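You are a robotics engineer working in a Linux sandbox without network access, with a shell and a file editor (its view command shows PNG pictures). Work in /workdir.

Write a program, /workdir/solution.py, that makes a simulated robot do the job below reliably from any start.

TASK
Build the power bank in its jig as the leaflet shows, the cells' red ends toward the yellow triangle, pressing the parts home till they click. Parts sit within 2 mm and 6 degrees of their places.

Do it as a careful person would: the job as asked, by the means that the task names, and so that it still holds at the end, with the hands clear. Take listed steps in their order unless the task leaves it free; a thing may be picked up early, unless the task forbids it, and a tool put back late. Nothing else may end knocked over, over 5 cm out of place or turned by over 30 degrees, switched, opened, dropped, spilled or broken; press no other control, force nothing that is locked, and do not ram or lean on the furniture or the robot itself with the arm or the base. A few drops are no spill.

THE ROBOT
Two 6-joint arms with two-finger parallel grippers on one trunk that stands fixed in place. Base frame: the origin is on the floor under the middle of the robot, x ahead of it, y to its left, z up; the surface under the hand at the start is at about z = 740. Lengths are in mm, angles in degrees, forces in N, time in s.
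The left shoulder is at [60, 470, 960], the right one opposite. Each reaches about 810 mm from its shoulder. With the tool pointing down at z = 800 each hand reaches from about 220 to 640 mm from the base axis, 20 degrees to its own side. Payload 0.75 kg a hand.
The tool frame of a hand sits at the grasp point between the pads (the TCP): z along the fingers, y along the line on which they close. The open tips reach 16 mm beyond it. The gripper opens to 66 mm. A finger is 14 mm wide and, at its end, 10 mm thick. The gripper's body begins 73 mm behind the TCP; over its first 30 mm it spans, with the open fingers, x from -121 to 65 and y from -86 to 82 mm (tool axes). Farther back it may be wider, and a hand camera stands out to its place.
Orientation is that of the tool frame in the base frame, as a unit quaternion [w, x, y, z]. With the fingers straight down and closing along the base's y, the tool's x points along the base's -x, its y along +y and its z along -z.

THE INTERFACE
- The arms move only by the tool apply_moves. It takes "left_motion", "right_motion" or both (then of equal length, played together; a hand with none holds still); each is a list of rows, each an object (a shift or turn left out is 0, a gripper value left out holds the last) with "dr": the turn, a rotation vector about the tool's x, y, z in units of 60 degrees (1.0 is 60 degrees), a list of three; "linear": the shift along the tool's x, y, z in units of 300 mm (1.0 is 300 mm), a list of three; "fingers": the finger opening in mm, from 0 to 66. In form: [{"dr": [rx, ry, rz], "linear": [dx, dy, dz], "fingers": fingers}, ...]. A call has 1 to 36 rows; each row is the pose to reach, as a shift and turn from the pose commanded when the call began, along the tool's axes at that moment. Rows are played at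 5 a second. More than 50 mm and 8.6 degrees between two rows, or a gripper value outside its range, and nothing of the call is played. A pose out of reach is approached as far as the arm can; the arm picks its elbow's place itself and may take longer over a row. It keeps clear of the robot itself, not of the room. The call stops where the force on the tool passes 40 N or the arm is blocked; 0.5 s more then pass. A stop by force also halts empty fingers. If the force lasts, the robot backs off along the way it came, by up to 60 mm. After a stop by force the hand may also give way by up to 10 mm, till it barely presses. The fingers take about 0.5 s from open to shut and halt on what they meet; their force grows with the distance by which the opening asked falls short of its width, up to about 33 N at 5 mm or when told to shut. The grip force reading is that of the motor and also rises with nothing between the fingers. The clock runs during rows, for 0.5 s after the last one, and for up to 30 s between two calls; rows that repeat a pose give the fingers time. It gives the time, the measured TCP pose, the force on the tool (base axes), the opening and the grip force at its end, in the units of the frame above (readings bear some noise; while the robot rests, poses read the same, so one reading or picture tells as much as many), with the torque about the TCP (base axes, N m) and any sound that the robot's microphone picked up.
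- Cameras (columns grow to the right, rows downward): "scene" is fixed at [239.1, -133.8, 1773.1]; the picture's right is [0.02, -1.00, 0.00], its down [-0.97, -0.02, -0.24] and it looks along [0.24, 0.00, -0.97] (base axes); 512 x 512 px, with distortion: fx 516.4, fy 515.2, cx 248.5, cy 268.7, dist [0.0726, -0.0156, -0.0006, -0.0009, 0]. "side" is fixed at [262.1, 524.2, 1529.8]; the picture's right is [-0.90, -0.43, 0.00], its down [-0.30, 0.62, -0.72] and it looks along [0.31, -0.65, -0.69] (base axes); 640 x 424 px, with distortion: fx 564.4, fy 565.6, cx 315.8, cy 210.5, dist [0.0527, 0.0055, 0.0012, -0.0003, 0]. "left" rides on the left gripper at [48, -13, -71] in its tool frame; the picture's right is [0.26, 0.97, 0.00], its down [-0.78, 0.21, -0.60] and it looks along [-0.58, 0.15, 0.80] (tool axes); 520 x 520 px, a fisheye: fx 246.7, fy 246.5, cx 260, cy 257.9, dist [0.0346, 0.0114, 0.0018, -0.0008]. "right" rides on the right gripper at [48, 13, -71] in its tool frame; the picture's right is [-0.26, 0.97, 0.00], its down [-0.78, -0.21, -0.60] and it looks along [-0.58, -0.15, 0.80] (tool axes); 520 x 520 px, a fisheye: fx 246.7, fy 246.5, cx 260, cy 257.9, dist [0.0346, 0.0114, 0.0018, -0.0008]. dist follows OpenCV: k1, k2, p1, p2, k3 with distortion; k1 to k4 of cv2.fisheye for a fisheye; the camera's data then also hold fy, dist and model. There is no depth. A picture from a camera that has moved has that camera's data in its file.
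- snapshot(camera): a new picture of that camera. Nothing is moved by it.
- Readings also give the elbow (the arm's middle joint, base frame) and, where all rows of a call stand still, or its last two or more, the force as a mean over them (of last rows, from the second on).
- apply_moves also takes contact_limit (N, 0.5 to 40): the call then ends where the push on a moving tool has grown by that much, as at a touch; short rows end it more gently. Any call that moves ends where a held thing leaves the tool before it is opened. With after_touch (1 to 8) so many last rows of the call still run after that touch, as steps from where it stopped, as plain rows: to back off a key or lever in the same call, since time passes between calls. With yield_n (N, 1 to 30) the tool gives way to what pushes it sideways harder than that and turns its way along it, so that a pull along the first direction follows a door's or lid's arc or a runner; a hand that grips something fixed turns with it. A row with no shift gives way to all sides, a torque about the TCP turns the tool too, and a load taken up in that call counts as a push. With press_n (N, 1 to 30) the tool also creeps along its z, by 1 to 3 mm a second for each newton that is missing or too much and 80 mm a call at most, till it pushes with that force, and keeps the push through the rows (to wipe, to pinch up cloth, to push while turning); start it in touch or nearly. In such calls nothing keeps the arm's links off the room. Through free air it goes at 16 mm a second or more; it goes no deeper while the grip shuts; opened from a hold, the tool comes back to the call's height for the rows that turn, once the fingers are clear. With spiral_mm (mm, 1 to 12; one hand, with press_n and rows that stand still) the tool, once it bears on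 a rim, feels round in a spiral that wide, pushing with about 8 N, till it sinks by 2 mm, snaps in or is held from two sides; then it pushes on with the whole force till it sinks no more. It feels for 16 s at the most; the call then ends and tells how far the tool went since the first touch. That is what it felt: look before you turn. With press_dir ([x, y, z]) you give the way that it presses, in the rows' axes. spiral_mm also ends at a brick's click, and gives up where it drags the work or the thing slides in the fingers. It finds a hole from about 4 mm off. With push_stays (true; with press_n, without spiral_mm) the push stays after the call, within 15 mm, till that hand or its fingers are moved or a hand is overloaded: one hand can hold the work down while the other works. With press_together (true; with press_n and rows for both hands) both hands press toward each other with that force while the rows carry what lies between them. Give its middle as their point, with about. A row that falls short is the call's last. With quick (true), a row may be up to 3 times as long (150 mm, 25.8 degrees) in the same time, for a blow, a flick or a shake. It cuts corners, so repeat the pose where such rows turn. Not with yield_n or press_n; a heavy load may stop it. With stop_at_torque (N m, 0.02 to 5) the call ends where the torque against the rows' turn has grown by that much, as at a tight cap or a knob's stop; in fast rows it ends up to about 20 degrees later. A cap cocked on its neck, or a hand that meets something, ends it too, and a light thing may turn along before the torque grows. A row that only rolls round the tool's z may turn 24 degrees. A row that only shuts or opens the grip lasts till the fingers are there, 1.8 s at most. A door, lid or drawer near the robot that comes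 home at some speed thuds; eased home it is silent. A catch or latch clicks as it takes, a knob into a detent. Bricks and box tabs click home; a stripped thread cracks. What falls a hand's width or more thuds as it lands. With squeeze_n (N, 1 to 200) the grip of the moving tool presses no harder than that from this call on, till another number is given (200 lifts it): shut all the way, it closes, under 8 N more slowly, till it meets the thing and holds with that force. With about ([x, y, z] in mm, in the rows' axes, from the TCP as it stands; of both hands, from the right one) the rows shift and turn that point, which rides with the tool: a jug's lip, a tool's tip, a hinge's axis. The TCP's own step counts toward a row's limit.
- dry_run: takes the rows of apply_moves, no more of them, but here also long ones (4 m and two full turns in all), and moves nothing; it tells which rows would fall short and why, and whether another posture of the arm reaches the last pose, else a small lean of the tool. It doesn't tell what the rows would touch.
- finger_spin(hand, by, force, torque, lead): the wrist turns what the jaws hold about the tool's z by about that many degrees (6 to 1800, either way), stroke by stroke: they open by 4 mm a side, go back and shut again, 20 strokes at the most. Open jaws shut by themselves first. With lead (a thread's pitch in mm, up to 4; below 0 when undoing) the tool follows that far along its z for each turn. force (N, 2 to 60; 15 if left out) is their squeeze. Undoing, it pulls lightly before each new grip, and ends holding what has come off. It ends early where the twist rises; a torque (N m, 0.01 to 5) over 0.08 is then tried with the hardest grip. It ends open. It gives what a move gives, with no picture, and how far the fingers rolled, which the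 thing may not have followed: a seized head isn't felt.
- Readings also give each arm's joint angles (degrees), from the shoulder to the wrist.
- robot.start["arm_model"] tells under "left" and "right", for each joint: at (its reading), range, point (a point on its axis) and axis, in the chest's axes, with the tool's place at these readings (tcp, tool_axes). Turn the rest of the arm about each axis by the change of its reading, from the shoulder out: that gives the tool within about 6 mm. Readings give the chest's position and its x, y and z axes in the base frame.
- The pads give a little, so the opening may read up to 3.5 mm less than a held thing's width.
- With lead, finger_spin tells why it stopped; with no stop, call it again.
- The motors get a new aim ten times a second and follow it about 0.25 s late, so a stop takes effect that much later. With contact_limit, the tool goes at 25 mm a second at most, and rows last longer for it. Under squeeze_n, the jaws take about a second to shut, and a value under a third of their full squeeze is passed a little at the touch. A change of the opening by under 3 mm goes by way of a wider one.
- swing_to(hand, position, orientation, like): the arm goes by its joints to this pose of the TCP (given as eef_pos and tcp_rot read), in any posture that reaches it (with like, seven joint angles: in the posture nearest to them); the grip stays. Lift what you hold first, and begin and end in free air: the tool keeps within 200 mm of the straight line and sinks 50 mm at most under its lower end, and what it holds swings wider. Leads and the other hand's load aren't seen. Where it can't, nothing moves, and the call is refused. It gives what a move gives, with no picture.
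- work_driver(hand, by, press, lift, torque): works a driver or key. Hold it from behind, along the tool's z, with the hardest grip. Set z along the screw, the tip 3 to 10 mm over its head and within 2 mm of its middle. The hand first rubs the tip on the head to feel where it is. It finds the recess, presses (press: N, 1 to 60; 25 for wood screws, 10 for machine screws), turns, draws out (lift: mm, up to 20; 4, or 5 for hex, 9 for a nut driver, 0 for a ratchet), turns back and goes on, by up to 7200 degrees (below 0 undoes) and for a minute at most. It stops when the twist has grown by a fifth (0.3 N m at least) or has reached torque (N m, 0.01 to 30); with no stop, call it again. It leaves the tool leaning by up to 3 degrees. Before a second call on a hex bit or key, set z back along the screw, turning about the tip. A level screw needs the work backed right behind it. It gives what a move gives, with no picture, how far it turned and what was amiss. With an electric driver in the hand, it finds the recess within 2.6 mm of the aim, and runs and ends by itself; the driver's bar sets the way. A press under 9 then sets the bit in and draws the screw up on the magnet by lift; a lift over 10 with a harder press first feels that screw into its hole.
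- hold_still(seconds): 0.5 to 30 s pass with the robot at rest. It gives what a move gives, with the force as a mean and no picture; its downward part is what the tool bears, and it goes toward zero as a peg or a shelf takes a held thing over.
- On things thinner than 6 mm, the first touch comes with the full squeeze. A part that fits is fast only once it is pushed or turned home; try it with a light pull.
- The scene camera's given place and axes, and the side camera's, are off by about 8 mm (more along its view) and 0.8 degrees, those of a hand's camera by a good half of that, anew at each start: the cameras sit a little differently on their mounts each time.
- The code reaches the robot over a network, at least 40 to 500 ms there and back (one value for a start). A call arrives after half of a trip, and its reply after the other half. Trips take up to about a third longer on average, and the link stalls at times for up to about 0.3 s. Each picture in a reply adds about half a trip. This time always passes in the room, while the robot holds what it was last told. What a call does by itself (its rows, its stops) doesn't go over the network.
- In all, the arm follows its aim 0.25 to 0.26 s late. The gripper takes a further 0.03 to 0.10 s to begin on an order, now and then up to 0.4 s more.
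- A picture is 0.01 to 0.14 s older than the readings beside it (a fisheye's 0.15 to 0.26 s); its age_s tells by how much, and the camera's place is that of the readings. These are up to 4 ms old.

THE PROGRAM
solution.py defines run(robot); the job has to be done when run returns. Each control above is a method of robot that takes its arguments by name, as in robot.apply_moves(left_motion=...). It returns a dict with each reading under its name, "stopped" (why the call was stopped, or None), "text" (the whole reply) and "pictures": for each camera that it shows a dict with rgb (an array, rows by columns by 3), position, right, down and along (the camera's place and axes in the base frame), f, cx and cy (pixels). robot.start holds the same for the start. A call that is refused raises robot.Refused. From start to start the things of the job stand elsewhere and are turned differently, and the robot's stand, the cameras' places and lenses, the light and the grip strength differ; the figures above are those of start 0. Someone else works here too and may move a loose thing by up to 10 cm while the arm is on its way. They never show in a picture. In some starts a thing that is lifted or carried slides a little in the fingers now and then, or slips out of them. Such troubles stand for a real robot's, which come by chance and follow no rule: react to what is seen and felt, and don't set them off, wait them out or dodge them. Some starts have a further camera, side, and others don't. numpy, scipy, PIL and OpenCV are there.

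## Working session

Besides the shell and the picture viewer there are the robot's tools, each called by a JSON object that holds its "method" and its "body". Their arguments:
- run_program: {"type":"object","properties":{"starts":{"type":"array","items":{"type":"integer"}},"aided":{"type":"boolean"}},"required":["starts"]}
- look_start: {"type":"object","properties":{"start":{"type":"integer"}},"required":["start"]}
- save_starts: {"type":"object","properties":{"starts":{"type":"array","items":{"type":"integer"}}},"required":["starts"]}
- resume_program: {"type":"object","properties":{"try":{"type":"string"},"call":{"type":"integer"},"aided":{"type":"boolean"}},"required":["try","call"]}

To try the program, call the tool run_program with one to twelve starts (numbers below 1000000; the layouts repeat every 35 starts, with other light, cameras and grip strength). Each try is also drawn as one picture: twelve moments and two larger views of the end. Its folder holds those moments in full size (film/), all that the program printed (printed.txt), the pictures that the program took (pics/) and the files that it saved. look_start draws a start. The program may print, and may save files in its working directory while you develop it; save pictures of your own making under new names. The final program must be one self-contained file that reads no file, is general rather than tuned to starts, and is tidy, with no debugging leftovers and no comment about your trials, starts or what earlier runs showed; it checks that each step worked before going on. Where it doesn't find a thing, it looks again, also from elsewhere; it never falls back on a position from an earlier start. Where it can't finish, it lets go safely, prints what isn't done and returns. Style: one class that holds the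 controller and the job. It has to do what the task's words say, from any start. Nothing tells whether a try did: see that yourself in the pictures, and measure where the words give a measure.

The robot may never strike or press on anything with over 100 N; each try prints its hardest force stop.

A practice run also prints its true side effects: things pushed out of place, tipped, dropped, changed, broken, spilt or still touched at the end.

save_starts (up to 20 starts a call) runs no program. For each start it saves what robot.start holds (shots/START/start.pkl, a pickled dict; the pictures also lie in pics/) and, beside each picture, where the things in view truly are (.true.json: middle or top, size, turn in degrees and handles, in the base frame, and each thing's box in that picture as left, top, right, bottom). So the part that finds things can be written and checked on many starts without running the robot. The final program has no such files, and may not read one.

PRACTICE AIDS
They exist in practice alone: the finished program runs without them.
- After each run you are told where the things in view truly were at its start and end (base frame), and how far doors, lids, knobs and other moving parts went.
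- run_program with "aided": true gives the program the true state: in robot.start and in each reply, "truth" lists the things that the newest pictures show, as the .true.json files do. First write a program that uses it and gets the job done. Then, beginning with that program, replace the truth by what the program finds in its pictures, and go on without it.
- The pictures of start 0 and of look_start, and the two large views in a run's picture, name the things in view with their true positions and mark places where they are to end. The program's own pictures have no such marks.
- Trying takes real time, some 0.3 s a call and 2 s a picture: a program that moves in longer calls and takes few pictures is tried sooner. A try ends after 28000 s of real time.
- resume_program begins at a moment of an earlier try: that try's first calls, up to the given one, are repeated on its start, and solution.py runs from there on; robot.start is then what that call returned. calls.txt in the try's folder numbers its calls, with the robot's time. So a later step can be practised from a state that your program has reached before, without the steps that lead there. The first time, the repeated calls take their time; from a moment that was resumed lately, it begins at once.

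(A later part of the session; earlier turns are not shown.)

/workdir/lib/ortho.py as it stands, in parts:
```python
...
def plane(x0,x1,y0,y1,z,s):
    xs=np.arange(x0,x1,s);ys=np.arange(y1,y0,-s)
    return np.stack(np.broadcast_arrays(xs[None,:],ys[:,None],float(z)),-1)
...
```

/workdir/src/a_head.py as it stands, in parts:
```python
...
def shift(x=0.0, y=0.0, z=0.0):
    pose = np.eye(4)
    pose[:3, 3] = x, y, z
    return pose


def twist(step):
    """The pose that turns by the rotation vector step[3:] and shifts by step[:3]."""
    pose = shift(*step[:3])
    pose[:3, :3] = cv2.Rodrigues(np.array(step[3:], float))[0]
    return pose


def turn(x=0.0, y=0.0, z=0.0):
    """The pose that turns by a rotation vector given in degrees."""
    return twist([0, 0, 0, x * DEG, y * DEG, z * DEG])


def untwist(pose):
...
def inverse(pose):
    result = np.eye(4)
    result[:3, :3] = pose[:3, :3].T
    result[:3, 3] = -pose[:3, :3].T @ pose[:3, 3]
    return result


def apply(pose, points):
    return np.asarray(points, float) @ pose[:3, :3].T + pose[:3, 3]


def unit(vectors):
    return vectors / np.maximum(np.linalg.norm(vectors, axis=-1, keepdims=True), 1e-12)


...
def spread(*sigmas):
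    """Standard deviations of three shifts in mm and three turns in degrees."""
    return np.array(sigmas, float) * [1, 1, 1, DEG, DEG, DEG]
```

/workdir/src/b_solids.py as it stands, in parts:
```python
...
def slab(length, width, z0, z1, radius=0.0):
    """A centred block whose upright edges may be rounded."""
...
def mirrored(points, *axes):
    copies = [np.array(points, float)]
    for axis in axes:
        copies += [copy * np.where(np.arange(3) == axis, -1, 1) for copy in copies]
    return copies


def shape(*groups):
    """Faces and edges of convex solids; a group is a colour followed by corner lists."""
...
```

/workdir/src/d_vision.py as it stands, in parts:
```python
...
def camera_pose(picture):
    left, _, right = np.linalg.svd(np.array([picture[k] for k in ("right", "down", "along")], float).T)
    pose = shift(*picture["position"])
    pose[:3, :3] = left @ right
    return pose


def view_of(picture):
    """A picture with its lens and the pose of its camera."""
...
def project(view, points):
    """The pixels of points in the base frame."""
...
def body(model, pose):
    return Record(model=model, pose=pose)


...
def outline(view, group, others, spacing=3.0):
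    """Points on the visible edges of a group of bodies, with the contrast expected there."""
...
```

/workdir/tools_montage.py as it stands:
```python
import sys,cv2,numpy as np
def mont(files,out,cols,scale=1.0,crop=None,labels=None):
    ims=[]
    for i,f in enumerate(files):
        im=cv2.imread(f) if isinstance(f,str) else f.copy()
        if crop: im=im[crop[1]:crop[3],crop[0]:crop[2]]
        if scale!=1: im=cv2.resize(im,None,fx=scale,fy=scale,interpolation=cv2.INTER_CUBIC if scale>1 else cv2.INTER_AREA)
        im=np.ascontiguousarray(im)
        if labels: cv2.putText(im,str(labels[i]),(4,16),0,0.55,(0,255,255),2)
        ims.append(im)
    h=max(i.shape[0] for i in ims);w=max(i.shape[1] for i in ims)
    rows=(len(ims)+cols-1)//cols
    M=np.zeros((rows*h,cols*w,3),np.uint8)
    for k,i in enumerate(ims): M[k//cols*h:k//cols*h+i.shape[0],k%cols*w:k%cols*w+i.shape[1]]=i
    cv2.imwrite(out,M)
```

```bash
cd /workdir && cat > src/c_models.py <<'E'
# --------------------------------------------------------------------- models
# A part's origin is its middle; built in, its x axis points to the jig's triangle.

WOOD, BLUE, ORANGE, RUST = (205, 165, 115), (85, 125, 155), (190, 100, 55), (150, 75, 45)
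SLATE, GREY, WHITE, BLACK = (72, 78, 88), (92, 93, 95), (215, 210, 198), (42, 41, 42)
YELLOW, GREEN, RED, NAVY = (205, 170, 35), (70, 135, 70), (200, 40, 35), (40, 65, 130)
SILVER, SKY = (175, 175, 178), (140, 170, 190)


def part_shape(height, *groups):
    """A shape whose solids are given from its underside up."""
    return shape(*[(colour, *[solid - (0, 0, height / 2) for solid in solids]) for colour, *solids in groups])


def jig_shape():
    end = np.vstack([box(88.4, 94.4, 12.4, 30.4, 12.5, 23.7), box(90.25, 94.4, 12.4, 30.4, 26.5, 26.5)[::2]])
    side = np.vstack([box(76.4, 88.4, 24.4, 30.4, 12.5, 23.7), box(76.4, 88.4, 26.25, 30.4, 26.5, 26.5)[::2]])
    triangle = np.array([(x, y, z) for x, y in ((96, 12), (96, -12), (112.9, 0)) for z in (12.5, 25.4)])
    return shape((SLATE, slab(226.6, 82.8, 0, 12.5)), (GREY, slab(167.6, 31.6, 12.5, 19.4)),
                 (WHITE, *mirrored(end, 0, 1), *mirrored(side, 0, 1)), (YELLOW, triangle))


def lower_shell_shape():
    ribs = [box(x0, x1, -20.6, 20.6, 2, 11.7)
            for x0, x1 in ((-81.55, -80.4), (-57.95, -56.1), (9.95, 12.36), (78.5, 81.46))]
    signs = [sign + (x, 0, 0) for x in (0, 68.5)
             for mark in (box(-48, -45, 6, 16, 2, 2.05), box(-1, 2, 6, 16, 2, 2.05), box(-4.5, 5.5, 9.5, 12.5, 2, 2.05))
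             for sign in mirrored(mark, 1)]
    return part_shape(
        13.4, (RUST, slab(175.8, 45.2, 0, 2), *mirrored(box(-80.4, -57.95, 13, 20.6, 2, 7.7), 1)),
        (ORANGE, *mirrored(box(-87.9, 87.9, 22.6, 23.9, 0, 11.2), 1), *mirrored(box(-80, 80, 20.6, 21.8, 2, 13.4), 1),
         *mirrored(box(86.4, 87.9, 17.5, 22.6, 2, 11.2), 0, 1), *ribs, box(-56.1, 78.5, -1.45, 1.45, 2, 11.1)),
        (BLACK, *signs))


def upper_shell_shape():
    roof = [box(*extent, 8.8, 10.8) for extent in (
        (-87.9, -75.5, -23.9, 23.9), (-62.8, 87.9, -23.9, 23.9), (-75.5, -62.8, 17.2, 23.9),
        (-75.5, -62.8, -7, -3.5), (-75.5, -62.8, -23.9, -17), (-75.5, -74.3, -17, -7), (-64.1, -62.8, -17, -7))]
    return part_shape(10.8, (ORANGE, *roof, *mirrored(box(-87.9, 87.9, 22.4, 23.9, 0, 8.8), 1),
                             *mirrored(box(86.4, 87.9, 17.4, 22.4, 0, 8.8), 0, 1)))


def panel_shape(colour, *marks):
    return part_shape(18.6, (colour, slab(6, 33.9, 0, 18.6), slab(1.6, 38.7, 0, 18.6)), *marks)


def finger_shapes(side):
    """The wedge of a finger and the bulk behind it, with the tip on the closing plane."""
    wedge = np.vstack([box(-5, 5, 0, 1.5, 16, 16)[::2], box(-22.7, 14.85, 4.9, 23.6, -34, -34)[::2]])
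    bulk = [box(-26, 17, 4.9, 27.5, -75, -34), rod((9.5, 5), (9.5, 27.5), axis=1, at=(15.5, 0, -49))]
    return shape((BLACK, wedge * (1, side, 1))), shape((BLACK, *[solid * (1, side, 1) for solid in bulk]))


FINGERS = {side: finger_shapes(side) for side in (1, -1)}
DESK = shape((WOOD, box(100, 1300, -1500, 1500, TABLE - 40, TABLE)))
JIG = jig_shape()
TRAY = shape((BLUE, slab(299.2, 279.2, 0, 5, 8)))
LOWER_SHELL = lower_shell_shape()
UPPER_SHELL = upper_shell_shape()
CELL = shape((GREEN, rod((9, -32.3), (9, 25), axis=0)), (RED, rod((9, 25), (9, 32.3), axis=0)))
CHARGE_BOARD = part_shape(
    5, (NAVY, slab(22, 40, 0, 1.6)), (SILVER, rod((2.2, 1.6), (2.2, 5), at=(0, -12, 0))),
    (BLACK, *mirrored(box(6.1, 7.15, -4.3, 18, 1.6, 1.9), 0), box(-7.15, 7.15, -4.3, -3.2, 1.6, 1.9),
     box(-7.15, 7.15, 16.9, 18, 1.6, 1.9)))
BUTTON = part_shape(15, (BLACK, rod((4.5, 0), (4.5, 14.2), (3.8, 15))))
INDICATOR = part_shape(9.6, (WHITE, slab(12, 20, 0, 9)), (BLACK, slab(10.2, 18.1, 9, 9.05)),
                       (SKY, *[box(-3.6, 3.6, y - 1.5, y + 1.5, 9.05, 9.1) for y in (-6.3, -2.1, 2.1, 6.3)]))
TORCH_PANEL = panel_shape(WHITE, (YELLOW, *[box(3, 3.1, y - 3, y + 3, 6.3, 12.3) for y in (-10, 0, 10)]))
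PORT_PANEL = panel_shape(BLACK, (SILVER, box(-3.1, -3, 0, 14.2, 5.6, 12.6), box(-3.1, -3, -13.4, -3.6, 6.9, 11.3)),
                         (NAVY, box(-3.15, -3.1, 1.2, 13, 6.8, 11.4)), (BLACK, box(-3.15, -3.1, -12.2, -4.8, 8.1, 10.1)))
WINDOW = part_shape(3, (BLACK, slab(17, 25, 1.8, 3, 2), slab(12, 20, 0, 1.8)))


E
cat > src/e_arms.py <<'E'
# ----------------------------------------------------------------------- arms
# Joint angles are in degrees: waist, shoulder, elbow, swivel, pitch and roll.

LINK, CRANK, HAND, TIP = 300.0, 60.0, 200.0, 16.0
REACH = 591.0
JOINT_LOW = np.array([-120, -95, 10, -150, 12, -168])
JOINT_HIGH = np.array([120, 66, 165, 150, 121, 168])
STIFFNESS = np.array([100, 265, 227, 37, 37, 20]) * 1000 * DEG
FRICTION = np.array([0.15, 1.05, 0.48, 0.15, 0.28, 0.17])
DROOP = np.array([0.0, -0.5, 0.15, 0.0, -0.87, 0.0])
DOWN = np.diag([-1.0, 1.0, -1.0, 1.0])


def tool_pose(shoulder, joints):
    waist, lift, elbow, swivel, pitch, roll = joints
    return (shift(*shoulder) @ turn(z=waist) @ turn(y=lift) @ shift(CRANK, 0, LINK) @ turn(y=elbow)
            @ shift(z=LINK) @ turn(z=swivel) @ turn(y=pitch) @ turn(z=roll) @ shift(z=HAND))


def joint_angles(shoulder, pose):
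    wrist = pose[:3, 3] - HAND * pose[:3, 2] - shoulder
    upper, crank = np.hypot(LINK, CRANK), np.arctan2(CRANK, LINK)
    bend = np.arccos(np.clip((wrist @ wrist - upper ** 2 - LINK ** 2) / (2 * upper * LINK), -1, 1))
    lift = (np.arctan2(np.hypot(*wrist[:2]), wrist[2])
            - np.arctan2(LINK * np.sin(bend), upper + LINK * np.cos(bend)))
    waist = np.arctan2(wrist[1], wrist[0])
    rest = (turn(z=waist / DEG) @ turn(y=(lift + bend) / DEG))[:3, :3].T @ pose[:3, :3]
    return np.array([waist, lift - crank, bend + crank, np.arctan2(rest[1, 2], rest[0, 2]),
                     np.arccos(np.clip(rest[2, 2], -1, 1)), np.arctan2(rest[2, 1], -rest[2, 0])]) / DEG


def within_reach(joints):
    least_elbow = 2 * np.arccos(REACH / (np.hypot(LINK, CRANK) + LINK)) + np.arctan2(CRANK, LINK)
    return bool(joints[2] * DEG > least_elbow and (joints > JOINT_LOW).all() and (joints < JOINT_HIGH).all())


def joint_errors(calibration, joints):
    """How far the links stand off their motors: a constant, and a sag under their own weight."""
    levers = np.sin(np.cumsum(joints[[1, 2, 4]]) * DEG)
    errors = calibration[:6].copy()
    errors[[1, 2, 4]] += calibration[6:9] * [(levers[0] + levers[1]) / 2 - 0.7, levers[1] - 0.8, levers[2]]
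    return errors


def camera_mount(side, calibration):
    """The pose of a hand's camera in the tool frame; side is 1 on the left and -1 on the right."""
    axes = np.array([[0.2558 * side, 0.9667, 0], [-0.776, 0.2049 * side, -0.5965], [-0.5765, 0.1532 * side, 0.8026]])
    place = np.array([48, -13 * side, -71]) + calibration[9:12]
    return camera_pose(dict(right=axes[0], down=axes[1], along=axes[2], position=place)) @ turn(*calibration[12:15])


def read_pose(reply, name):
    w, *axis = unit(np.array(reply[name + "_tcp_rot"], float))
    return twist([*reply[name + "_eef_pos"], *(unit(np.array(axis)) * 2 * np.arctan2(np.linalg.norm(axis), w))])


def quaternion(pose):
    rotation = untwist(pose)[3:]
    angle = np.linalg.norm(rotation)
    return [float(value) for value in (np.cos(angle / 2), *(unit(rotation) * np.sin(angle / 2)))]


def finger_bodies(tool, gap):
    """The two wedges, followed by the two bulks."""
    return [body(FINGERS[side][piece], tool @ shift(y=side * gap / 2)) for piece in (0, 1) for side in (1, -1)]


E
cat > src/h_control.py <<'E'
# ------------------------------------------------------------ controller and job

CALIBRATION_SPREAD = np.r_[1.5, 2, 2, 2.5, 2.5, 2.5, 1, 1, 1, 4, 4, 4, 0.6, 0.6, 0.6]
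CRUISE = 850.0


class PowerBankBuilder:
    """Drives the two arms and does the job."""

    def __init__(self, robot):
        self.robot = robot
        self.left, self.right = self.arms = [self.new_arm("left", 1, 0), self.new_arm("right", -1, 15)]
        self.jig = Record(name="jig", model=JIG, pose=None, slots=slice(30, 33))
        self.tray = Record(name="parts board", model=TRAY, pose=None, slots=slice(33, 36))
        self.state = np.zeros(36)
        self.covariance = np.diag(np.r_[CALIBRATION_SPREAD, CALIBRATION_SPREAD, 20, 20, 3, 20, 20, 3] ** 2)
        self.parts, self.leaflets = [], []
        self.note(robot.start)

    def new_arm(self, name, side, first_slot):
        start = self.robot.start
        shoulder = np.round(np.add(start["arm_model"][name]["point"][1], start["chest position"]))
        return Record(name=name, side=side, shoulder=shoulder, slots=slice(first_slot, first_slot + 15),
                      command=read_pose(start, name), joints=None, gap=66.0, force=None, held=None,
                      friction=FRICTION.copy(), droop=DROOP.copy())

    # ------------------------------------------------------------------ motion

    def note(self, reply):
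        """Takes over the readings of a reply."""
        for arm in self.arms:
            if arm.name + "_eef_pos" in reply:
                arm.joints = joint_angles(arm.shoulder, read_pose(reply, arm.name))
                arm.gap, arm.force = reply[arm.name + "_finger_gap"], np.array(reply[arm.name + "_force"])
        return reply

    def hand(self, arm, joints=None, state=None):
        """Where the tool truly is."""
        joints = arm.joints if joints is None else joints
        calibration = (self.state if state is None else state)[arm.slots]
        return tool_pose(arm.shoulder, joints + joint_errors(calibration, joints))

    def solve(self, arm, pose):
        """The motor angles that truly bring the tool to a pose."""
        links = joint_angles(arm.shoulder, pose)
        calibration = self.state[arm.slots]
        return links - joint_errors(calibration, links - joint_errors(calibration, links))

    def reaches(self, arm, pose):
        return within_reach(self.solve(arm, pose))

    def synchronise(self, arm):
        """Gives the arm an absolute command, from which the relative ones are reckoned."""
        arm.command = tool_pose(arm.shoulder, arm.joints + arm.droop)
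        self.note(self.robot.swing_to(hand=arm.name, position=arm.command[:3, 3].tolist(),
                                      orientation=quaternion(arm.command)))

    def play(self, arm, aims, gap=None):
        """Commands the motors through a list of joint angles; tells whether all were played."""
        for begin in range(0, len(aims), 18):
            poses = [tool_pose(arm.shoulder, aim) for aim in aims[begin:begin + 18]]
            steps = [untwist(inverse(arm.command) @ pose) for pose in poses]
            rows = [dict(linear=(step[:3] / 300).tolist(), dr=(step[3:] / DEG / 60).tolist()) for step in steps]
            if gap is not None:
                rows = [dict(row, fingers=float(gap)) for row in rows]
            reply = self.note(self.robot.apply_moves(**{arm.name + "_motion": rows}))
            arm.command = poses[-1]
            if reply["stopped"]:
                arm.command = read_pose(reply, arm.name)
                return False
        return True

    def glide(self, arm, path, gap=None, free=True):
        """Follows joint angles, leading each motor by its friction, and leaves the motors slack."""
        aims, lead, last = [], np.zeros(6), arm.joints
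        for joints in path:
            lead = np.clip(lead + (joints - last) / 0.04, -1, 1)
            aims.append(joints + arm.droop + arm.friction * lead)
            last = joints
        travelled = np.abs(last - (path[-2] if len(path) > 1 else arm.joints)) * len(path)
        done = self.play(arm, aims + [aims[-1]] * 2 + [last + arm.droop], gap)
        if done and free:
            error = np.clip(last - arm.joints, -0.3, 0.3) * (travelled > 0.15) * (np.abs(lead) == 1)
            arm.droop += 0.25 * error
            arm.friction = np.clip(arm.friction + 0.25 * error * lead, 0.5 * FRICTION, 1.6 * FRICTION)
        return done

    def line(self, arm, start, goal, stride):
        """Joint angles along which the tool goes straight, while its roll joint turns evenly."""
        first, last = self.hand(arm, start), self.hand(arm, goal)
        lean = np.arccos(np.clip(first[:3, 2] @ last[:3, 2], -1, 1)) / DEG
        swing = np.abs(goal - start)[[0, 3, 5]].sum() + lean
        count = int(np.ceil(max(np.linalg.norm((last - first)[:3, 3]) / stride, swing / 6.5, 1)))
        path = []
        for share in np.arange(1, count + 1) / count:
            pose = self.hand(arm, start + share * (goal - start))
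            pose[:3, 3] = (first + share * (last - first))[:3, 3]
            joints = self.solve(arm, pose)
            path.append(joints if joints[2] > min(start[2], goal[2]) - 3 else start + share * (goal - start))
        return path

    def move(self, arm, *poses, stride=35.0, gap=None, free=True):
        path, start = [], arm.joints
        for pose in poses:
            path += self.line(arm, start, self.solve(arm, pose), stride)
            start = path[-1]
        return self.glide(arm, path, gap, free)

    def miss(self, arm, pose):
        """How far the fingertips are from where a tool pose has them."""
        return np.linalg.norm(apply(self.hand(arm), (0, 0, TIP)) - apply(pose, (0, 0, TIP)))

    def settle(self, arm, pose, tolerance=0.35):
        for _ in range(4):
            if self.miss(arm, pose) < tolerance:
                break
            self.move(arm, pose)

    def travel(self, arm, pose, gap=None):
        """Goes up, across and down to a pose."""
        here = self.hand(arm)
        if np.linalg.norm((pose - here)[:3, 3]) < 12 and np.linalg.norm(untwist(inverse(here) @ pose)[3:]) < 8 * DEG:
            return self.move(arm, pose, gap=gap)
        over = [shift(z=max(CRUISE - end[2, 3], 0)) @ end for end in (here, pose)]
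        return self.move(arm, *over, pose, gap=gap)

    def park(self, arm):
        self.travel(arm, shift(300, arm.side * 530, 900) @ DOWN)

    def set_gap(self, arm, gap):
        self.play(arm, [joint_angles(arm.shoulder, arm.command)] * 3, gap)

    def push(self, arm, force, rows=4):
        """Presses with the fingertips by a force given in the base frame, and lets up again."""
        tip = apply(self.hand(arm), (0, 0, TIP))
        levers = np.array([apply(self.hand(arm, arm.joints + step), (0, 0, TIP)) - tip for step in np.eye(6) * 0.01])
        wind = levers @ force / (0.01 * DEG) / STIFFNESS
        wind += 0.7 * arm.friction * np.clip(wind / 0.1, -1, 1)
        rest = arm.joints + arm.droop
        return self.play(arm, [rest + wind * share for share in (0.4, 0.7, *[1.0] * rows)])

    def relax(self, arm):
        self.play(arm, [arm.joints + arm.droop])

E
cat > src/i_sight.py <<'E'
    # ------------------------------------------------------------------- sight

    def scenery(self, *without):
        """The bodies of all things whose place is known."""
        things = [thing for thing in [self.jig, self.tray] + self.parts
                  if thing.pose is not None and not any(thing is other for other in without)]
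        return [body(thing.model, thing.pose) for thing in things] + self.leaflets + [body(DESK, np.eye(4))]

    def aim_view(self, arm, view):
        """Gives a hand camera's picture the pose that the calibration has for it."""
        tool = self.hand(arm)
        view.pose = tool @ camera_mount(arm.side, self.state[arm.slots])
        view.fingers = finger_bodies(tool, arm.gap)
        if arm.held:
            arm.held.pose = tool @ inverse(arm.held.grip)

    def snapshot(self, arm):
        view = view_of(self.note(self.robot.snapshot(camera=arm.name))["pictures"][arm.name])
        rows, columns = np.indices(view.usable.shape)
        view.usable[(np.hypot(columns - view.centre[0], rows - view.centre[1]) > 285) | (rows > 450)] = 0
        self.aim_view(arm, view)
        return view

    def landmark_pose(self, landmark, state):
        x, y, yaw = state[landmark.slots]
        return shift(x, y, TABLE) @ turn(z=yaw)

    def learn(self, view, found, predict, floor):
        """Kalman update by a fit; predict gives the fitted thing in the camera's frame for a state."""
        handle = inverse(view.pose) @ found.handle @ twist(found.step)
        seen = inverse(view.pose) @ found.motion @ view.pose @ predict(self.state)
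        damping = np.linalg.inv(np.eye(6) + found.information * floor ** 2)
        information, pull = damping @ found.information, damping @ found.pull
        prior, state = np.linalg.inv(self.covariance), self.state.copy()

        def offset(values):
            return untwist(inverse(handle) @ predict(values) @ inverse(seen) @ handle)

        for _ in range(2):
            now = offset(state)
            slopes = np.array([offset(state + step) - now for step in np.eye(len(state)) * 0.01]).T / 0.01
            covariance = np.linalg.inv(prior + slopes.T @ information @ slopes)
            state = state + covariance @ (slopes.T @ (pull - information @ now) - prior @ (state - self.state))
        self.state, self.covariance = state, (covariance + covariance.T) / 2
        for landmark in (self.jig, self.tray):
            if landmark.pose is not None:
                landmark.pose = self.landmark_pose(landmark, state)

    def calibrate_mount(self, arm):
        """Finds where the camera sits from the outline of the fingers."""
        for gap in (66, 24):
            self.set_gap(arm, gap)
            view = self.snapshot(arm)
            wedges, bulks, view.fingers = view.fingers[:2], view.fingers[2:], []
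            ground = body(DESK, shift(-600, 0, 0))
            handle = self.hand(arm) @ shift(z=TIP)
            trials = [fit([view], wedges, bulks + [ground], handle, spread(4, 4, 4, 0.5, 0.5, 0.5), search, reaches)
                      for search, reaches in ((9, (8, 5, 3, 2)), (0, (14, 8, 4, 2)))]
            found = max(trials, key=lambda trial: trial.score)
            if found.score > 0.4:
                self.learn(view, found, lambda state: inverse(camera_mount(arm.side, state[arm.slots])),
                           spread(0.12, 0.12, 0.2, 0.4, 0.4, 0.3))

    def register(self, arm, view, landmark, doubt=1.0):
        """Fits the jig or the parts board in a picture and refines the calibration by it."""
        group, others = [body(landmark.model, landmark.pose)], self.scenery(landmark)
        edges = outline(view, group, others)
        if edges.weight.sum() < 50:
            return False
        weights = np.linalg.norm(edges.points - view.pose[:3, 3], axis=1) ** -2
        handle = shift(*np.average(edges.points, 0, weights))
        if doubt > 1:
            trials = [fit([view], group, others, handle, spread(15, 15, 10, 3, 3, 4), 9 * doubt, (10, 6, 3, 2),
                          [0, 0, 0, 0, 0, yaw * DEG]) for yaw in (-6, -2, 2, 6)]
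            found = max(trials, key=lambda trial: trial.score * trial.count)
        else:
            found = fit([view], group, others, handle, spread(2, 2, 2, 0.6, 0.6, 0.6), 0, (5, 3, 2))
        if found.score < 0.5:
            return False

        def predict(state):
            camera = self.hand(arm, state=state) @ camera_mount(arm.side, state[arm.slots])
            return inverse(camera) @ self.landmark_pose(landmark, state)

        self.learn(view, found, predict, spread(0.4, 0.4, 0.5, 0.2, 0.2, 0.15))
        self.aim_view(arm, view)
        return True

    def look(self, arm):
        """A picture of a hand's camera, calibrated by the jig and the parts board in it."""
        view = self.snapshot(arm)
        for landmark in (self.jig, self.tray):
            self.register(arm, view, landmark)
        return view

E
cat > lib/dev.py <<'E'
# development harness: builds the namespace from src/, logs calls and views
import glob,pickle,time,sys,os
SRC=''.join(open(f).read() for f in sorted(glob.glob('/workdir/src/*.py')))
exec(compile(SRC,'/workdir/v/built.py','exec'));open('/workdir/v/built.py','w').write(SRC)
np.set_printoptions(precision=2,suppress=True,linewidth=200)
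def six(T):return untwist(T)*[1,1,1,1/DEG,1/DEG,1/DEG]
def draw(view,bodies,others=(),c=None,span=None,n=560,gamma=.65,dots=True):
    e=outline(view,list(bodies),list(others),1.5);px=project(view,e.points)
    if c is None and len(px): x0,y0=np.maximum(px.min(0)-12,0).astype(int);s=int(np.ptp(px,axis=0).max()+24)
    elif c is None: x0=y0=0;s=520
    else: s=span;x0,y0=(project(view,np.array(c,float))-s/2).astype(int)
    k=n/s;im=cv2.warpAffine(np.ascontiguousarray(view.rgb[...,::-1]),np.array([[k,0,-x0*k],[0,k,-y0*k]],float),(n,n),flags=cv2.INTER_CUBIC)
    im=(255*(im/255.)**gamma).astype(np.uint8)
    for p in px if dots else []:
        u,v=np.round((p-[x0,y0])*k).astype(int)
        if 0<=u<n-1 and 0<=v<n-1:im[v:v+2,u:u+2]=(0,255,0)
    return im
class Spy:
    def __init__(s,robot):s.r=robot;s.start=robot.start;s.Refused=robot.Refused;s.n=0;s.last=robot.start;s.truth=robot.start.get('truth')
    def __getattr__(s,k):
        f=getattr(s.r,k)
        def g(**kw):
            r=f(**kw);s.n+=1;s.last=r
            if r.get('truth') is not None:s.truth=r['truth']
            extra=[l for l in r.get('text','').split('\n') if l and not l.startswith(('clock','left','right','chest'))]
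            if extra and k!='snapshot':print('  [%d %s]'%(s.n,k),' | '.join(extra)[:400])
            return r
        return g
def true_things(robot):
    t=robot.truth;return t['things'] if isinstance(t,dict) else t
E
cat > solution.py <<'E'
import sys; sys.path.insert(0,'/workdir')
from lib.dev import *
class Dev(PowerBankBuilder):
    log=[]
    def glide(self,arm,path,gap=None,free=True):
        q0=arm.joints.copy();d,f=arm.droop.copy(),arm.friction.copy()
        r=super().glide(arm,path,gap,free);self.log.append(dict(arm=arm.name,q0=q0,path=np.array(path),q1=arm.joints.copy(),droop=d,friction=f));return r
    def learn(self,view,found,predict,floor):
        print('   fit',six(twist(found.step)),'%.2f %d'%(found.score,found.count));super().learn(view,found,predict,floor)
def run(robot):
    robot=Spy(robot);b=Dev(robot)
    for arm in b.arms:
        q=arm.joints.copy();b.synchronise(arm);print('sync',arm.joints-q)
        b.park(arm);b.calibrate_mount(arm);print(b.state[arm.slots]);b.set_gap(arm,66)
    r=robot.snapshot(camera='scene');print(r.keys(),str(r['truth'])[:200])
    T={t['name']:t for t in true_things(robot)}
    for l,n in((b.jig,'power bank jig'),(b.tray,'power bank parts board')):
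        print(T[n]);b.state[l.slots]=[T[n]['centre'][0]+8,T[n]['centre'][1]-6,1];l.pose=b.landmark_pose(l,b.state)
    views=[]
    for arm in b.arms:
        j=b.jig.pose[:3,3];t=b.tray.pose[:3,3]
        P=[(j+[0,-20,170],0),(j+[-60,0,90],-90),(j+[0,20,80],-170),(j+[-80,-60,130],70),(j+[40,0,80],0),(j+[-50,0,60],-30)] if arm.side>0 else [(t+[-40,-40,190],0),(t+[-100,-100,100],90),(t+[80,-120,100],170),(t+[-100,60,130],-70),(t+[60,-60,90],0),(t+[-120,-120,70],30)]
        for i,(p,yaw) in enumerate(P):
            for lean in range(0,40,5):
                a=np.arctan2(*(p-arm.shoulder)[1::-1])/DEG
                pose=shift(*p)@turn(z=a)@turn(y=-lean)@turn(z=yaw-a)@DOWN
                if b.reaches(arm,pose) and b.reaches(arm,shift(z=max(0,CRUISE-p[2]))@pose):break
            else:print('skip');continue
            b.travel(arm,pose);t0=time.time();v=b.snapshot(arm);t1=time.time();print(arm.name,i,lean,'miss %.1f'%b.miss(arm,pose))
            for l in((b.jig,b.tray) if arm.side>0 else (b.tray,b.jig)):
                if not b.register(arm,v,l,5 if i<2 else 1):print('   no',l.name)
            print('   t %.1f %.1f'%(t1-t0,time.time()-t1));views.append(dict(arm=arm.name,q=arm.joints.copy(),gap=arm.gap,pic=robot.last['pictures'][arm.name]))
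        print(b.state[arm.slots],np.sqrt(np.diag(b.covariance))[arm.slots],b.state[30:],sep='\n')
        rng=np.random.default_rng(1);base=shift(z=30)@pose
        for k in range(60):
            s=10**rng.uniform(-.5,1.2);p=shift(*np.clip(rng.normal(size=3)*s+(b.hand(arm)-base)[:3,3]*(1 if s<5 else 0),-25,25))@base
            if b.reaches(arm,p):b.move(arm,p)
        print(arm.droop,arm.friction)
        b.park(arm)
    pickle.dump(dict(log=b.log,views=views,state=b.state),open('log.pkl','wb'))
E
./py -c "
from lib.dev import *
q=np.array([30,10,80,20,70,-40.]);T=tool_pose([60,470,960.],q);print(joint_angles(np.array([60,470,960.]),T))
d=pickle.load(open('shots/0/start.pkl','rb'))
for n,s in(('left',1),('right',-1)):
  T=read_pose(d,n);print(joint_angles(np.array([60,470*s,960.]),T),d[n+'_joint angles'],quaternion(T),six(inverse(T@camera_mount(s,np.zeros(15)))@camera_pose(d['pictures'][n])))
"
```

```text
[ 30.  10.  80.  20.  70. -40.]
[-62.69  30.87  49.42   0.01 100.47 -62.69] [62.7, 31.0, 0.0, 49.3, 0.0, 100.5, 62.7] [0.002999932502275765, 2.891270844693163e-16, -0.9999775007593464, -0.0059998650045560795] [-0.08 -0.79 -0.06 -0.05 -0.1  -0.14]
[23.82  3.71 99.7  -0.13 77.14 23.62] [23.8, 3.8, 0.0, 99.6, 0.0, 77.2, 23.6] [0.0039999420012670735, 0.001999971000630534, -0.9999855003153674, 0.002999956500946261] [-0.63  0.64 -0.63  0.01 -0.05  0.01]
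```

{"method": "run_program", "body": {"starts": [22,17], "aided": true}}

```text
start 22: the program crashed; ended at 23 s after 17 calls; force stops 0; side effects: none; picture: runs/009_start22/film.png
truly, at the start (base frame, mm): lower shell middle [328.0, 93.0, 760.0], turned -90.0 degrees; upper shell middle [328.0, 13.0, 759.0], turned -90.0 degrees; lithium cell middle [557.0, -179.0, 749.0], turned -97.0 degrees; lithium cell middle [394.0, -190.0, 749.0], turned -152.0 degrees; lithium cell middle [325.0, -140.0, 754.0], turned 44.0 degrees; lithium cell middle [652.0, -110.0, 749.0], turned 98.0 degrees; charge board middle [480.0, 93.0, 755.0], turned -90.0 degrees; charge indicator middle [480.0, 35.0, 758.0], turned -90.0 degrees; power button middle [291.0, -198.0, 747.0], turned -69.0 degrees; indicator window middle [480.0, -55.0, 755.0], turned -90.0 degrees; port panel middle [441.0, 30.0, 754.0], turned 88.0 degrees; torch panel middle [547.0, 72.0, 752.0], turned 0.0 degrees; power bank parts board middle [380.0, -15.0, 751.0], turned -90.0 degrees; power bank jig middle [365.0, 200.0, 753.0], turned -90.0 degrees; replacement screen middle [305.0, -283.0, 754.0], turned -90.0 degrees; pressure plate middle [465.0, -283.0, 757.0], turned -90.0 degrees
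truly, at the end (base frame, mm): lower shell middle [328.0, 93.0, 760.0], turned -90.0 degrees; upper shell middle [328.0, 13.0, 759.0], turned -90.0 degrees; lithium cell middle [557.0, -179.0, 749.0], turned -97.0 degrees; lithium cell middle [394.0, -190.0, 749.0], turned -152.0 degrees; lithium cell middle [325.0, -140.0, 754.0], turned 44.0 degrees; lithium cell middle [652.0, -110.0, 749.0], turned 98.0 degrees; charge board middle [480.0, 93.0, 755.0], turned -90.0 degrees; charge indicator middle [480.0, 35.0, 758.0], turned -90.0 degrees; power button middle [291.0, -198.0, 747.0], turned -69.0 degrees; indicator window middle [480.0, -55.0, 755.0], turned -90.0 degrees; port panel middle [441.0, 30.0, 754.0], turned 88.0 degrees; torch panel middle [547.0, 72.0, 752.0], turned 0.0 degrees; bed pad middle [305.0, -467.0, 755.0], turned -90.0 degrees; end stop middle [430.0, -469.0, 760.0], turned -90.0 degrees; purple phone middle [305.0, -375.0, 757.0], turned -90.0 degrees; clamp bar middle [301.0, -692.0, 758.0], turned -90.0 degrees
sync [-0.05  0.13 -0.18  0.06 -0.2  -0.16]
   fit [3.43 2.52 0.54 0.06 0.05 0.35] 0.69 233
   fit [ 0.17 -0.06 -0.51 -0.01 -0.13  0.18] 0.92 187
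[ 0.    0.    0.    0.    0.    0.    0.    0.    0.   -3.53 -2.78 -0.38 -0.02  0.2  -0.27]
sync [-0.02  0.08  0.39  0.09 -0.97 -0.01]
   fit [-1.55 -3.78 -0.68  0.07 -0.36  0.29] 0.77 193
   fit [ 0.32  0.19 -0.86 -0.01 -0.25 -0.07] 0.80 188
[ 0.    0.    0.    0.    0.    0.    0.    0.    0.    1.02  3.34  0.49  0.4   0.17 -0.19]
dict_keys(['stopped', 'text', 'taken', 'truth', 'pictures']) [{'name': 'lower shell', 'centre': [328.0, 93.0, 760.0], 'size': [48.0, 176.0, 14.0], 'yaw': -90.0, 'tilt': 0, 'foot_top_z': [753.0, 766.0]}, {'name': 'upper shell', 'centre': [328.0, 13.0, 759.0], 's
Traceback (most recent call last):
  File "solution.py", line 18, in run
    print(T[n]);b.state[l.slots]=[T[n]['centre'][0]+8,T[n]['centre'][1]-6,1];l.pose=b.landmark_pose(l,b.state)
          ~^^^
KeyError: 'power bank jig'

start 17: the program crashed; ended at 28 s after 16 calls; force stops 0; side effects: none; picture: runs/009_start17/film.png
truly, at the start (base frame, mm): lower shell middle [378.0, -107.0, 760.0], turned -90.0 degrees; upper shell middle [378.0, -187.0, 759.0], turned -90.0 degrees; lithium cell middle [356.0, -254.0, 754.0], turned 169.0 degrees; lithium cell middle [320.0, -225.0, 754.0], turned -102.0 degrees; lithium cell middle [646.0, -396.0, 749.0], turned -128.0 degrees; lithium cell middle [422.0, -321.0, 754.0], turned -90.0 degrees; charge board middle [530.0, -107.0, 755.0], turned -90.0 degrees; charge indicator middle [530.0, -165.0, 758.0], turned -90.0 degrees; power button middle [529.0, -406.0, 747.0], turned -167.0 degrees; indicator window middle [530.0, -255.0, 755.0], turned -90.0 degrees; port panel middle [361.0, -411.0, 749.0], turned -165.0 degrees; torch panel middle [451.0, -369.0, 752.0], turned 107.0 degrees; power bank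 jig middle [415.0, 0.0, 753.0], turned -90.0 degrees; pressure plate middle [515.0, -483.0, 757.0], turned -90.0 degrees; replacement screen middle [355.0, -483.0, 754.0], turned -90.0 degrees; phone board middle [435.0, -575.0, 746.0], turned -90.0 degrees
truly, at the end (base frame, mm): lower shell middle [378.0, -107.0, 760.0], turned -90.0 degrees; upper shell middle [378.0, -187.0, 759.0], turned -90.0 degrees; lithium cell middle [356.0, -254.0, 754.0], turned 169.0 degrees; lithium cell middle [320.0, -225.0, 754.0], turned -102.0 degrees; lithium cell middle [646.0, -396.0, 749.0], turned -128.0 degrees; lithium cell middle [422.0, -321.0, 754.0], turned -90.0 degrees; charge board middle [530.0, -107.0, 755.0], turned -90.0 degrees; charge indicator middle [530.0, -165.0, 758.0], turned -90.0 degrees; power button middle [529.0, -406.0, 747.0], turned -167.0 degrees; indicator window middle [530.0, -255.0, 755.0], turned -90.0 degrees; port panel middle [361.0, -411.0, 749.0], turned -165.0 degrees; torch panel middle [451.0, -369.0, 752.0], turned 107.0 degrees; purple phone middle [355.0, -575.0, 757.0], turned -90.0 degrees; replacement screen middle [355.0, -483.0, 754.0], turned -90.0 degrees; bed pad middle [355.0, -667.0, 755.0], turned -90.0 degrees; phone board middle [435.0, -575.0, 746.0], turned -90.0 degrees
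sync [ 0.05 -0.02  0.48 -0.06 -0.56  0.04]
   fit [ 3.2  -3.62  1.64 -0.1   0.12 -0.15] 0.54 230
[ 0.    0.    0.    0.    0.    0.    0.    0.    0.   -2.98  3.75 -1.54 -0.12 -0.12  0.05]
sync [-0.01  0.07 -0.11  0.06 -0.31 -0.02]
   fit [ 6.4  -3.23  2.4   0.46  0.02  0.02] 0.61 245
   fit [ 1.89  1.4  -5.21  0.01 -0.03  0.42] 0.60 188
[ 0.    0.    0.    0.    0.    0.    0.    0.    0.   -6.72  2.11 -1.51  0.12  0.42  0.12]
dict_keys(['stopped', 'text', 'taken', 'truth', 'pictures']) [{'name': 'lower shell', 'centre': [378.0, -107.0, 760.0], 'size': [48.0, 176.0, 14.0], 'yaw': -90.0, 'tilt': 0, 'foot_top_z': [753.0, 766.0]}, {'name': 'upper shell', 'centre': [378.0, -187.0, 759.0]
Traceback (most recent call last):
  File "solution.py", line 18, in run
    print(T[n]);b.state[l.slots]=[T[n]['centre'][0]+8,T[n]['centre'][1]-6,1];l.pose=b.landmark_pose(l,b.state)
          ~^^^
KeyError: 'power bank jig'
```

```bash
cd /workdir && ls runs/009_start17/pics | head -30; ./py -c "
from tools_montage import *
import glob
f=[sorted(glob.glob('runs/009_start%d/pics/*scene.png'%s))[-1] for s in(22,17)]+sorted(glob.glob('runs/009_start17/pics/*t.png'))[-4:]
mont(f,'v/a.png',3)"
```

```text
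000_left.json
000_left.png
000_right.json
000_right.png
000_scene.json
000_scene.png
000_side.json
000_side.png
006_left.json
006_left.png
009_left.json
009_left.png
015_right.json
015_right.png
017_right.json
017_right.png
020_scene.json
020_scene.png
```

View /workdir/v/a.png

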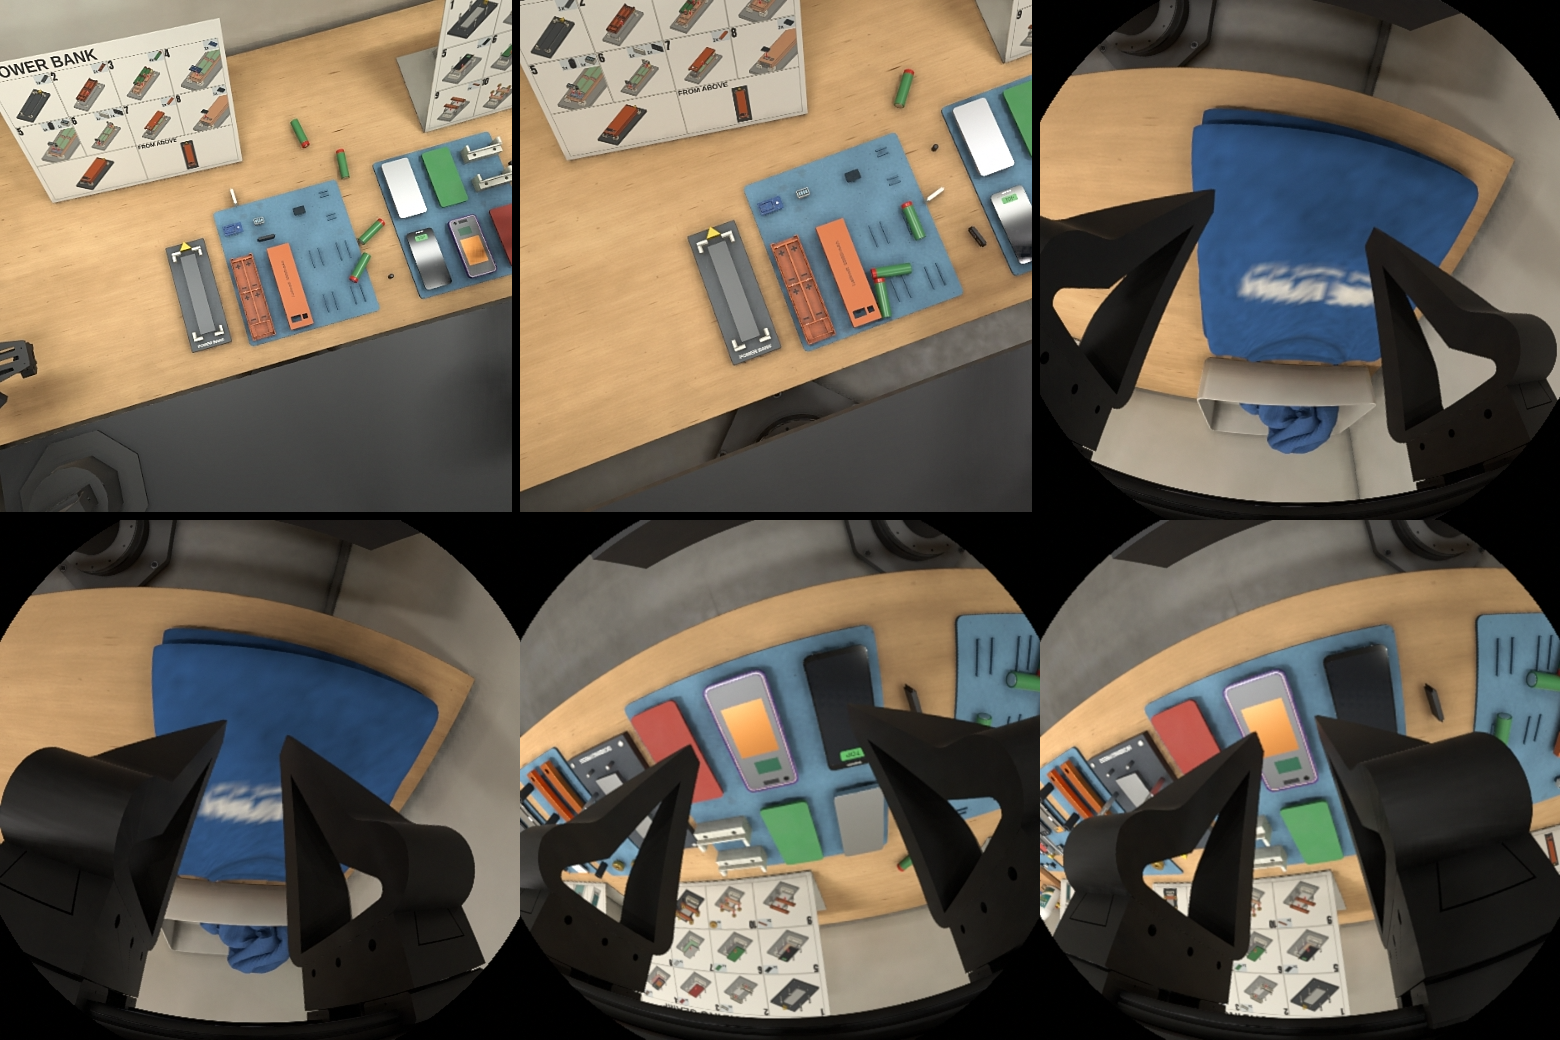

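```bash
cd /workdir && ./py - <<'E'
import re
s=open('src/i_sight.py').read()
a=s.index('    def calibrate_mount');b=s.index('    def register')
s=s[:a]+'''    def calibrate_mount(self, arm, views, gap):
        """Finds where the camera sits from the fingers, which stay sharp in the mean of several pictures."""
        def mount(state):
            return camera_mount(arm.side, state[arm.slots])

        view = Record(**vars(views[0]))
        view.tones, view.pose, view.fingers = np.mean([v.tones for v in views], 0), mount(self.state), []
        fingers = finger_bodies(np.eye(4), gap)
        trials = [fit([view], fingers[:2], fingers[2:] + [body(BACKDROP, np.eye(4))], shift(z=TIP),
                      spread(5, 5, 5, 0.5, 0.5, 0.5), 12, (8, 5, 3, 2), np.r_[depth * view.pose[:3, 2], 0, 0, 0])
                  for depth in (0, -5, 5, -10, 10)]
        found = max(trials, key=lambda trial: trial.score)
        if found.score > 0.6:
            self.learn(view, found, lambda state: inverse(mount(state)), spread(0.12, 0.12, 0.2, 0.4, 0.4, 0.3))
        return found.score > 0.6

'''+s[b:]
open('src/i_sight.py','w').write(s)
s=open('src/c_models.py').read()
s=s.replace("JIG = jig_shape()","BACKDROP = shape(((150, 145, 135), box(-3000, 3000, -3000, 3000, 100, 200)))\nJIG = jig_shape()")
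open('src/c_models.py','w').write(s)
s=open('solution.py').read()
s=s.replace("b.park(arm);b.calibrate_mount(arm);print(b.state[arm.slots]);b.set_gap(arm,66)","b.park(arm)")
s=s.replace("""    r=robot.snapshot(camera='scene');print(r.keys(),str(r['truth'])[:200])
    T={t['name']:t for t in true_things(robot)}
""","""    r=robot.snapshot(camera='scene')
    T={t['name']:t for t in true_things(robot)};c=np.array(T['upper shell']['centre'])
    T={'power bank jig':dict(centre=c+[37,187,0]),'power bank parts board':dict(centre=c+[52,-28,0])}
""")
s=s.replace("b.travel(arm,pose);t0","b.travel(arm,pose,(66,24)[i%2]);t0").replace("        for i,(p,yaw)","        V=[]\n        for i,(p,yaw)").replace("t1=time.time();","t1=time.time();V.append((i%2,v));")
s=s.replace("        print(b.state[arm.slots],np","        for k,g in enumerate((66,24)):print(b.state[arm.slots][9:],b.calibrate_mount(arm,[v for i,v in V if i==k],g))\n        print(b.state[arm.slots],np")
open('solution.py','w').write(s)
E
```

```text
(no output)
```

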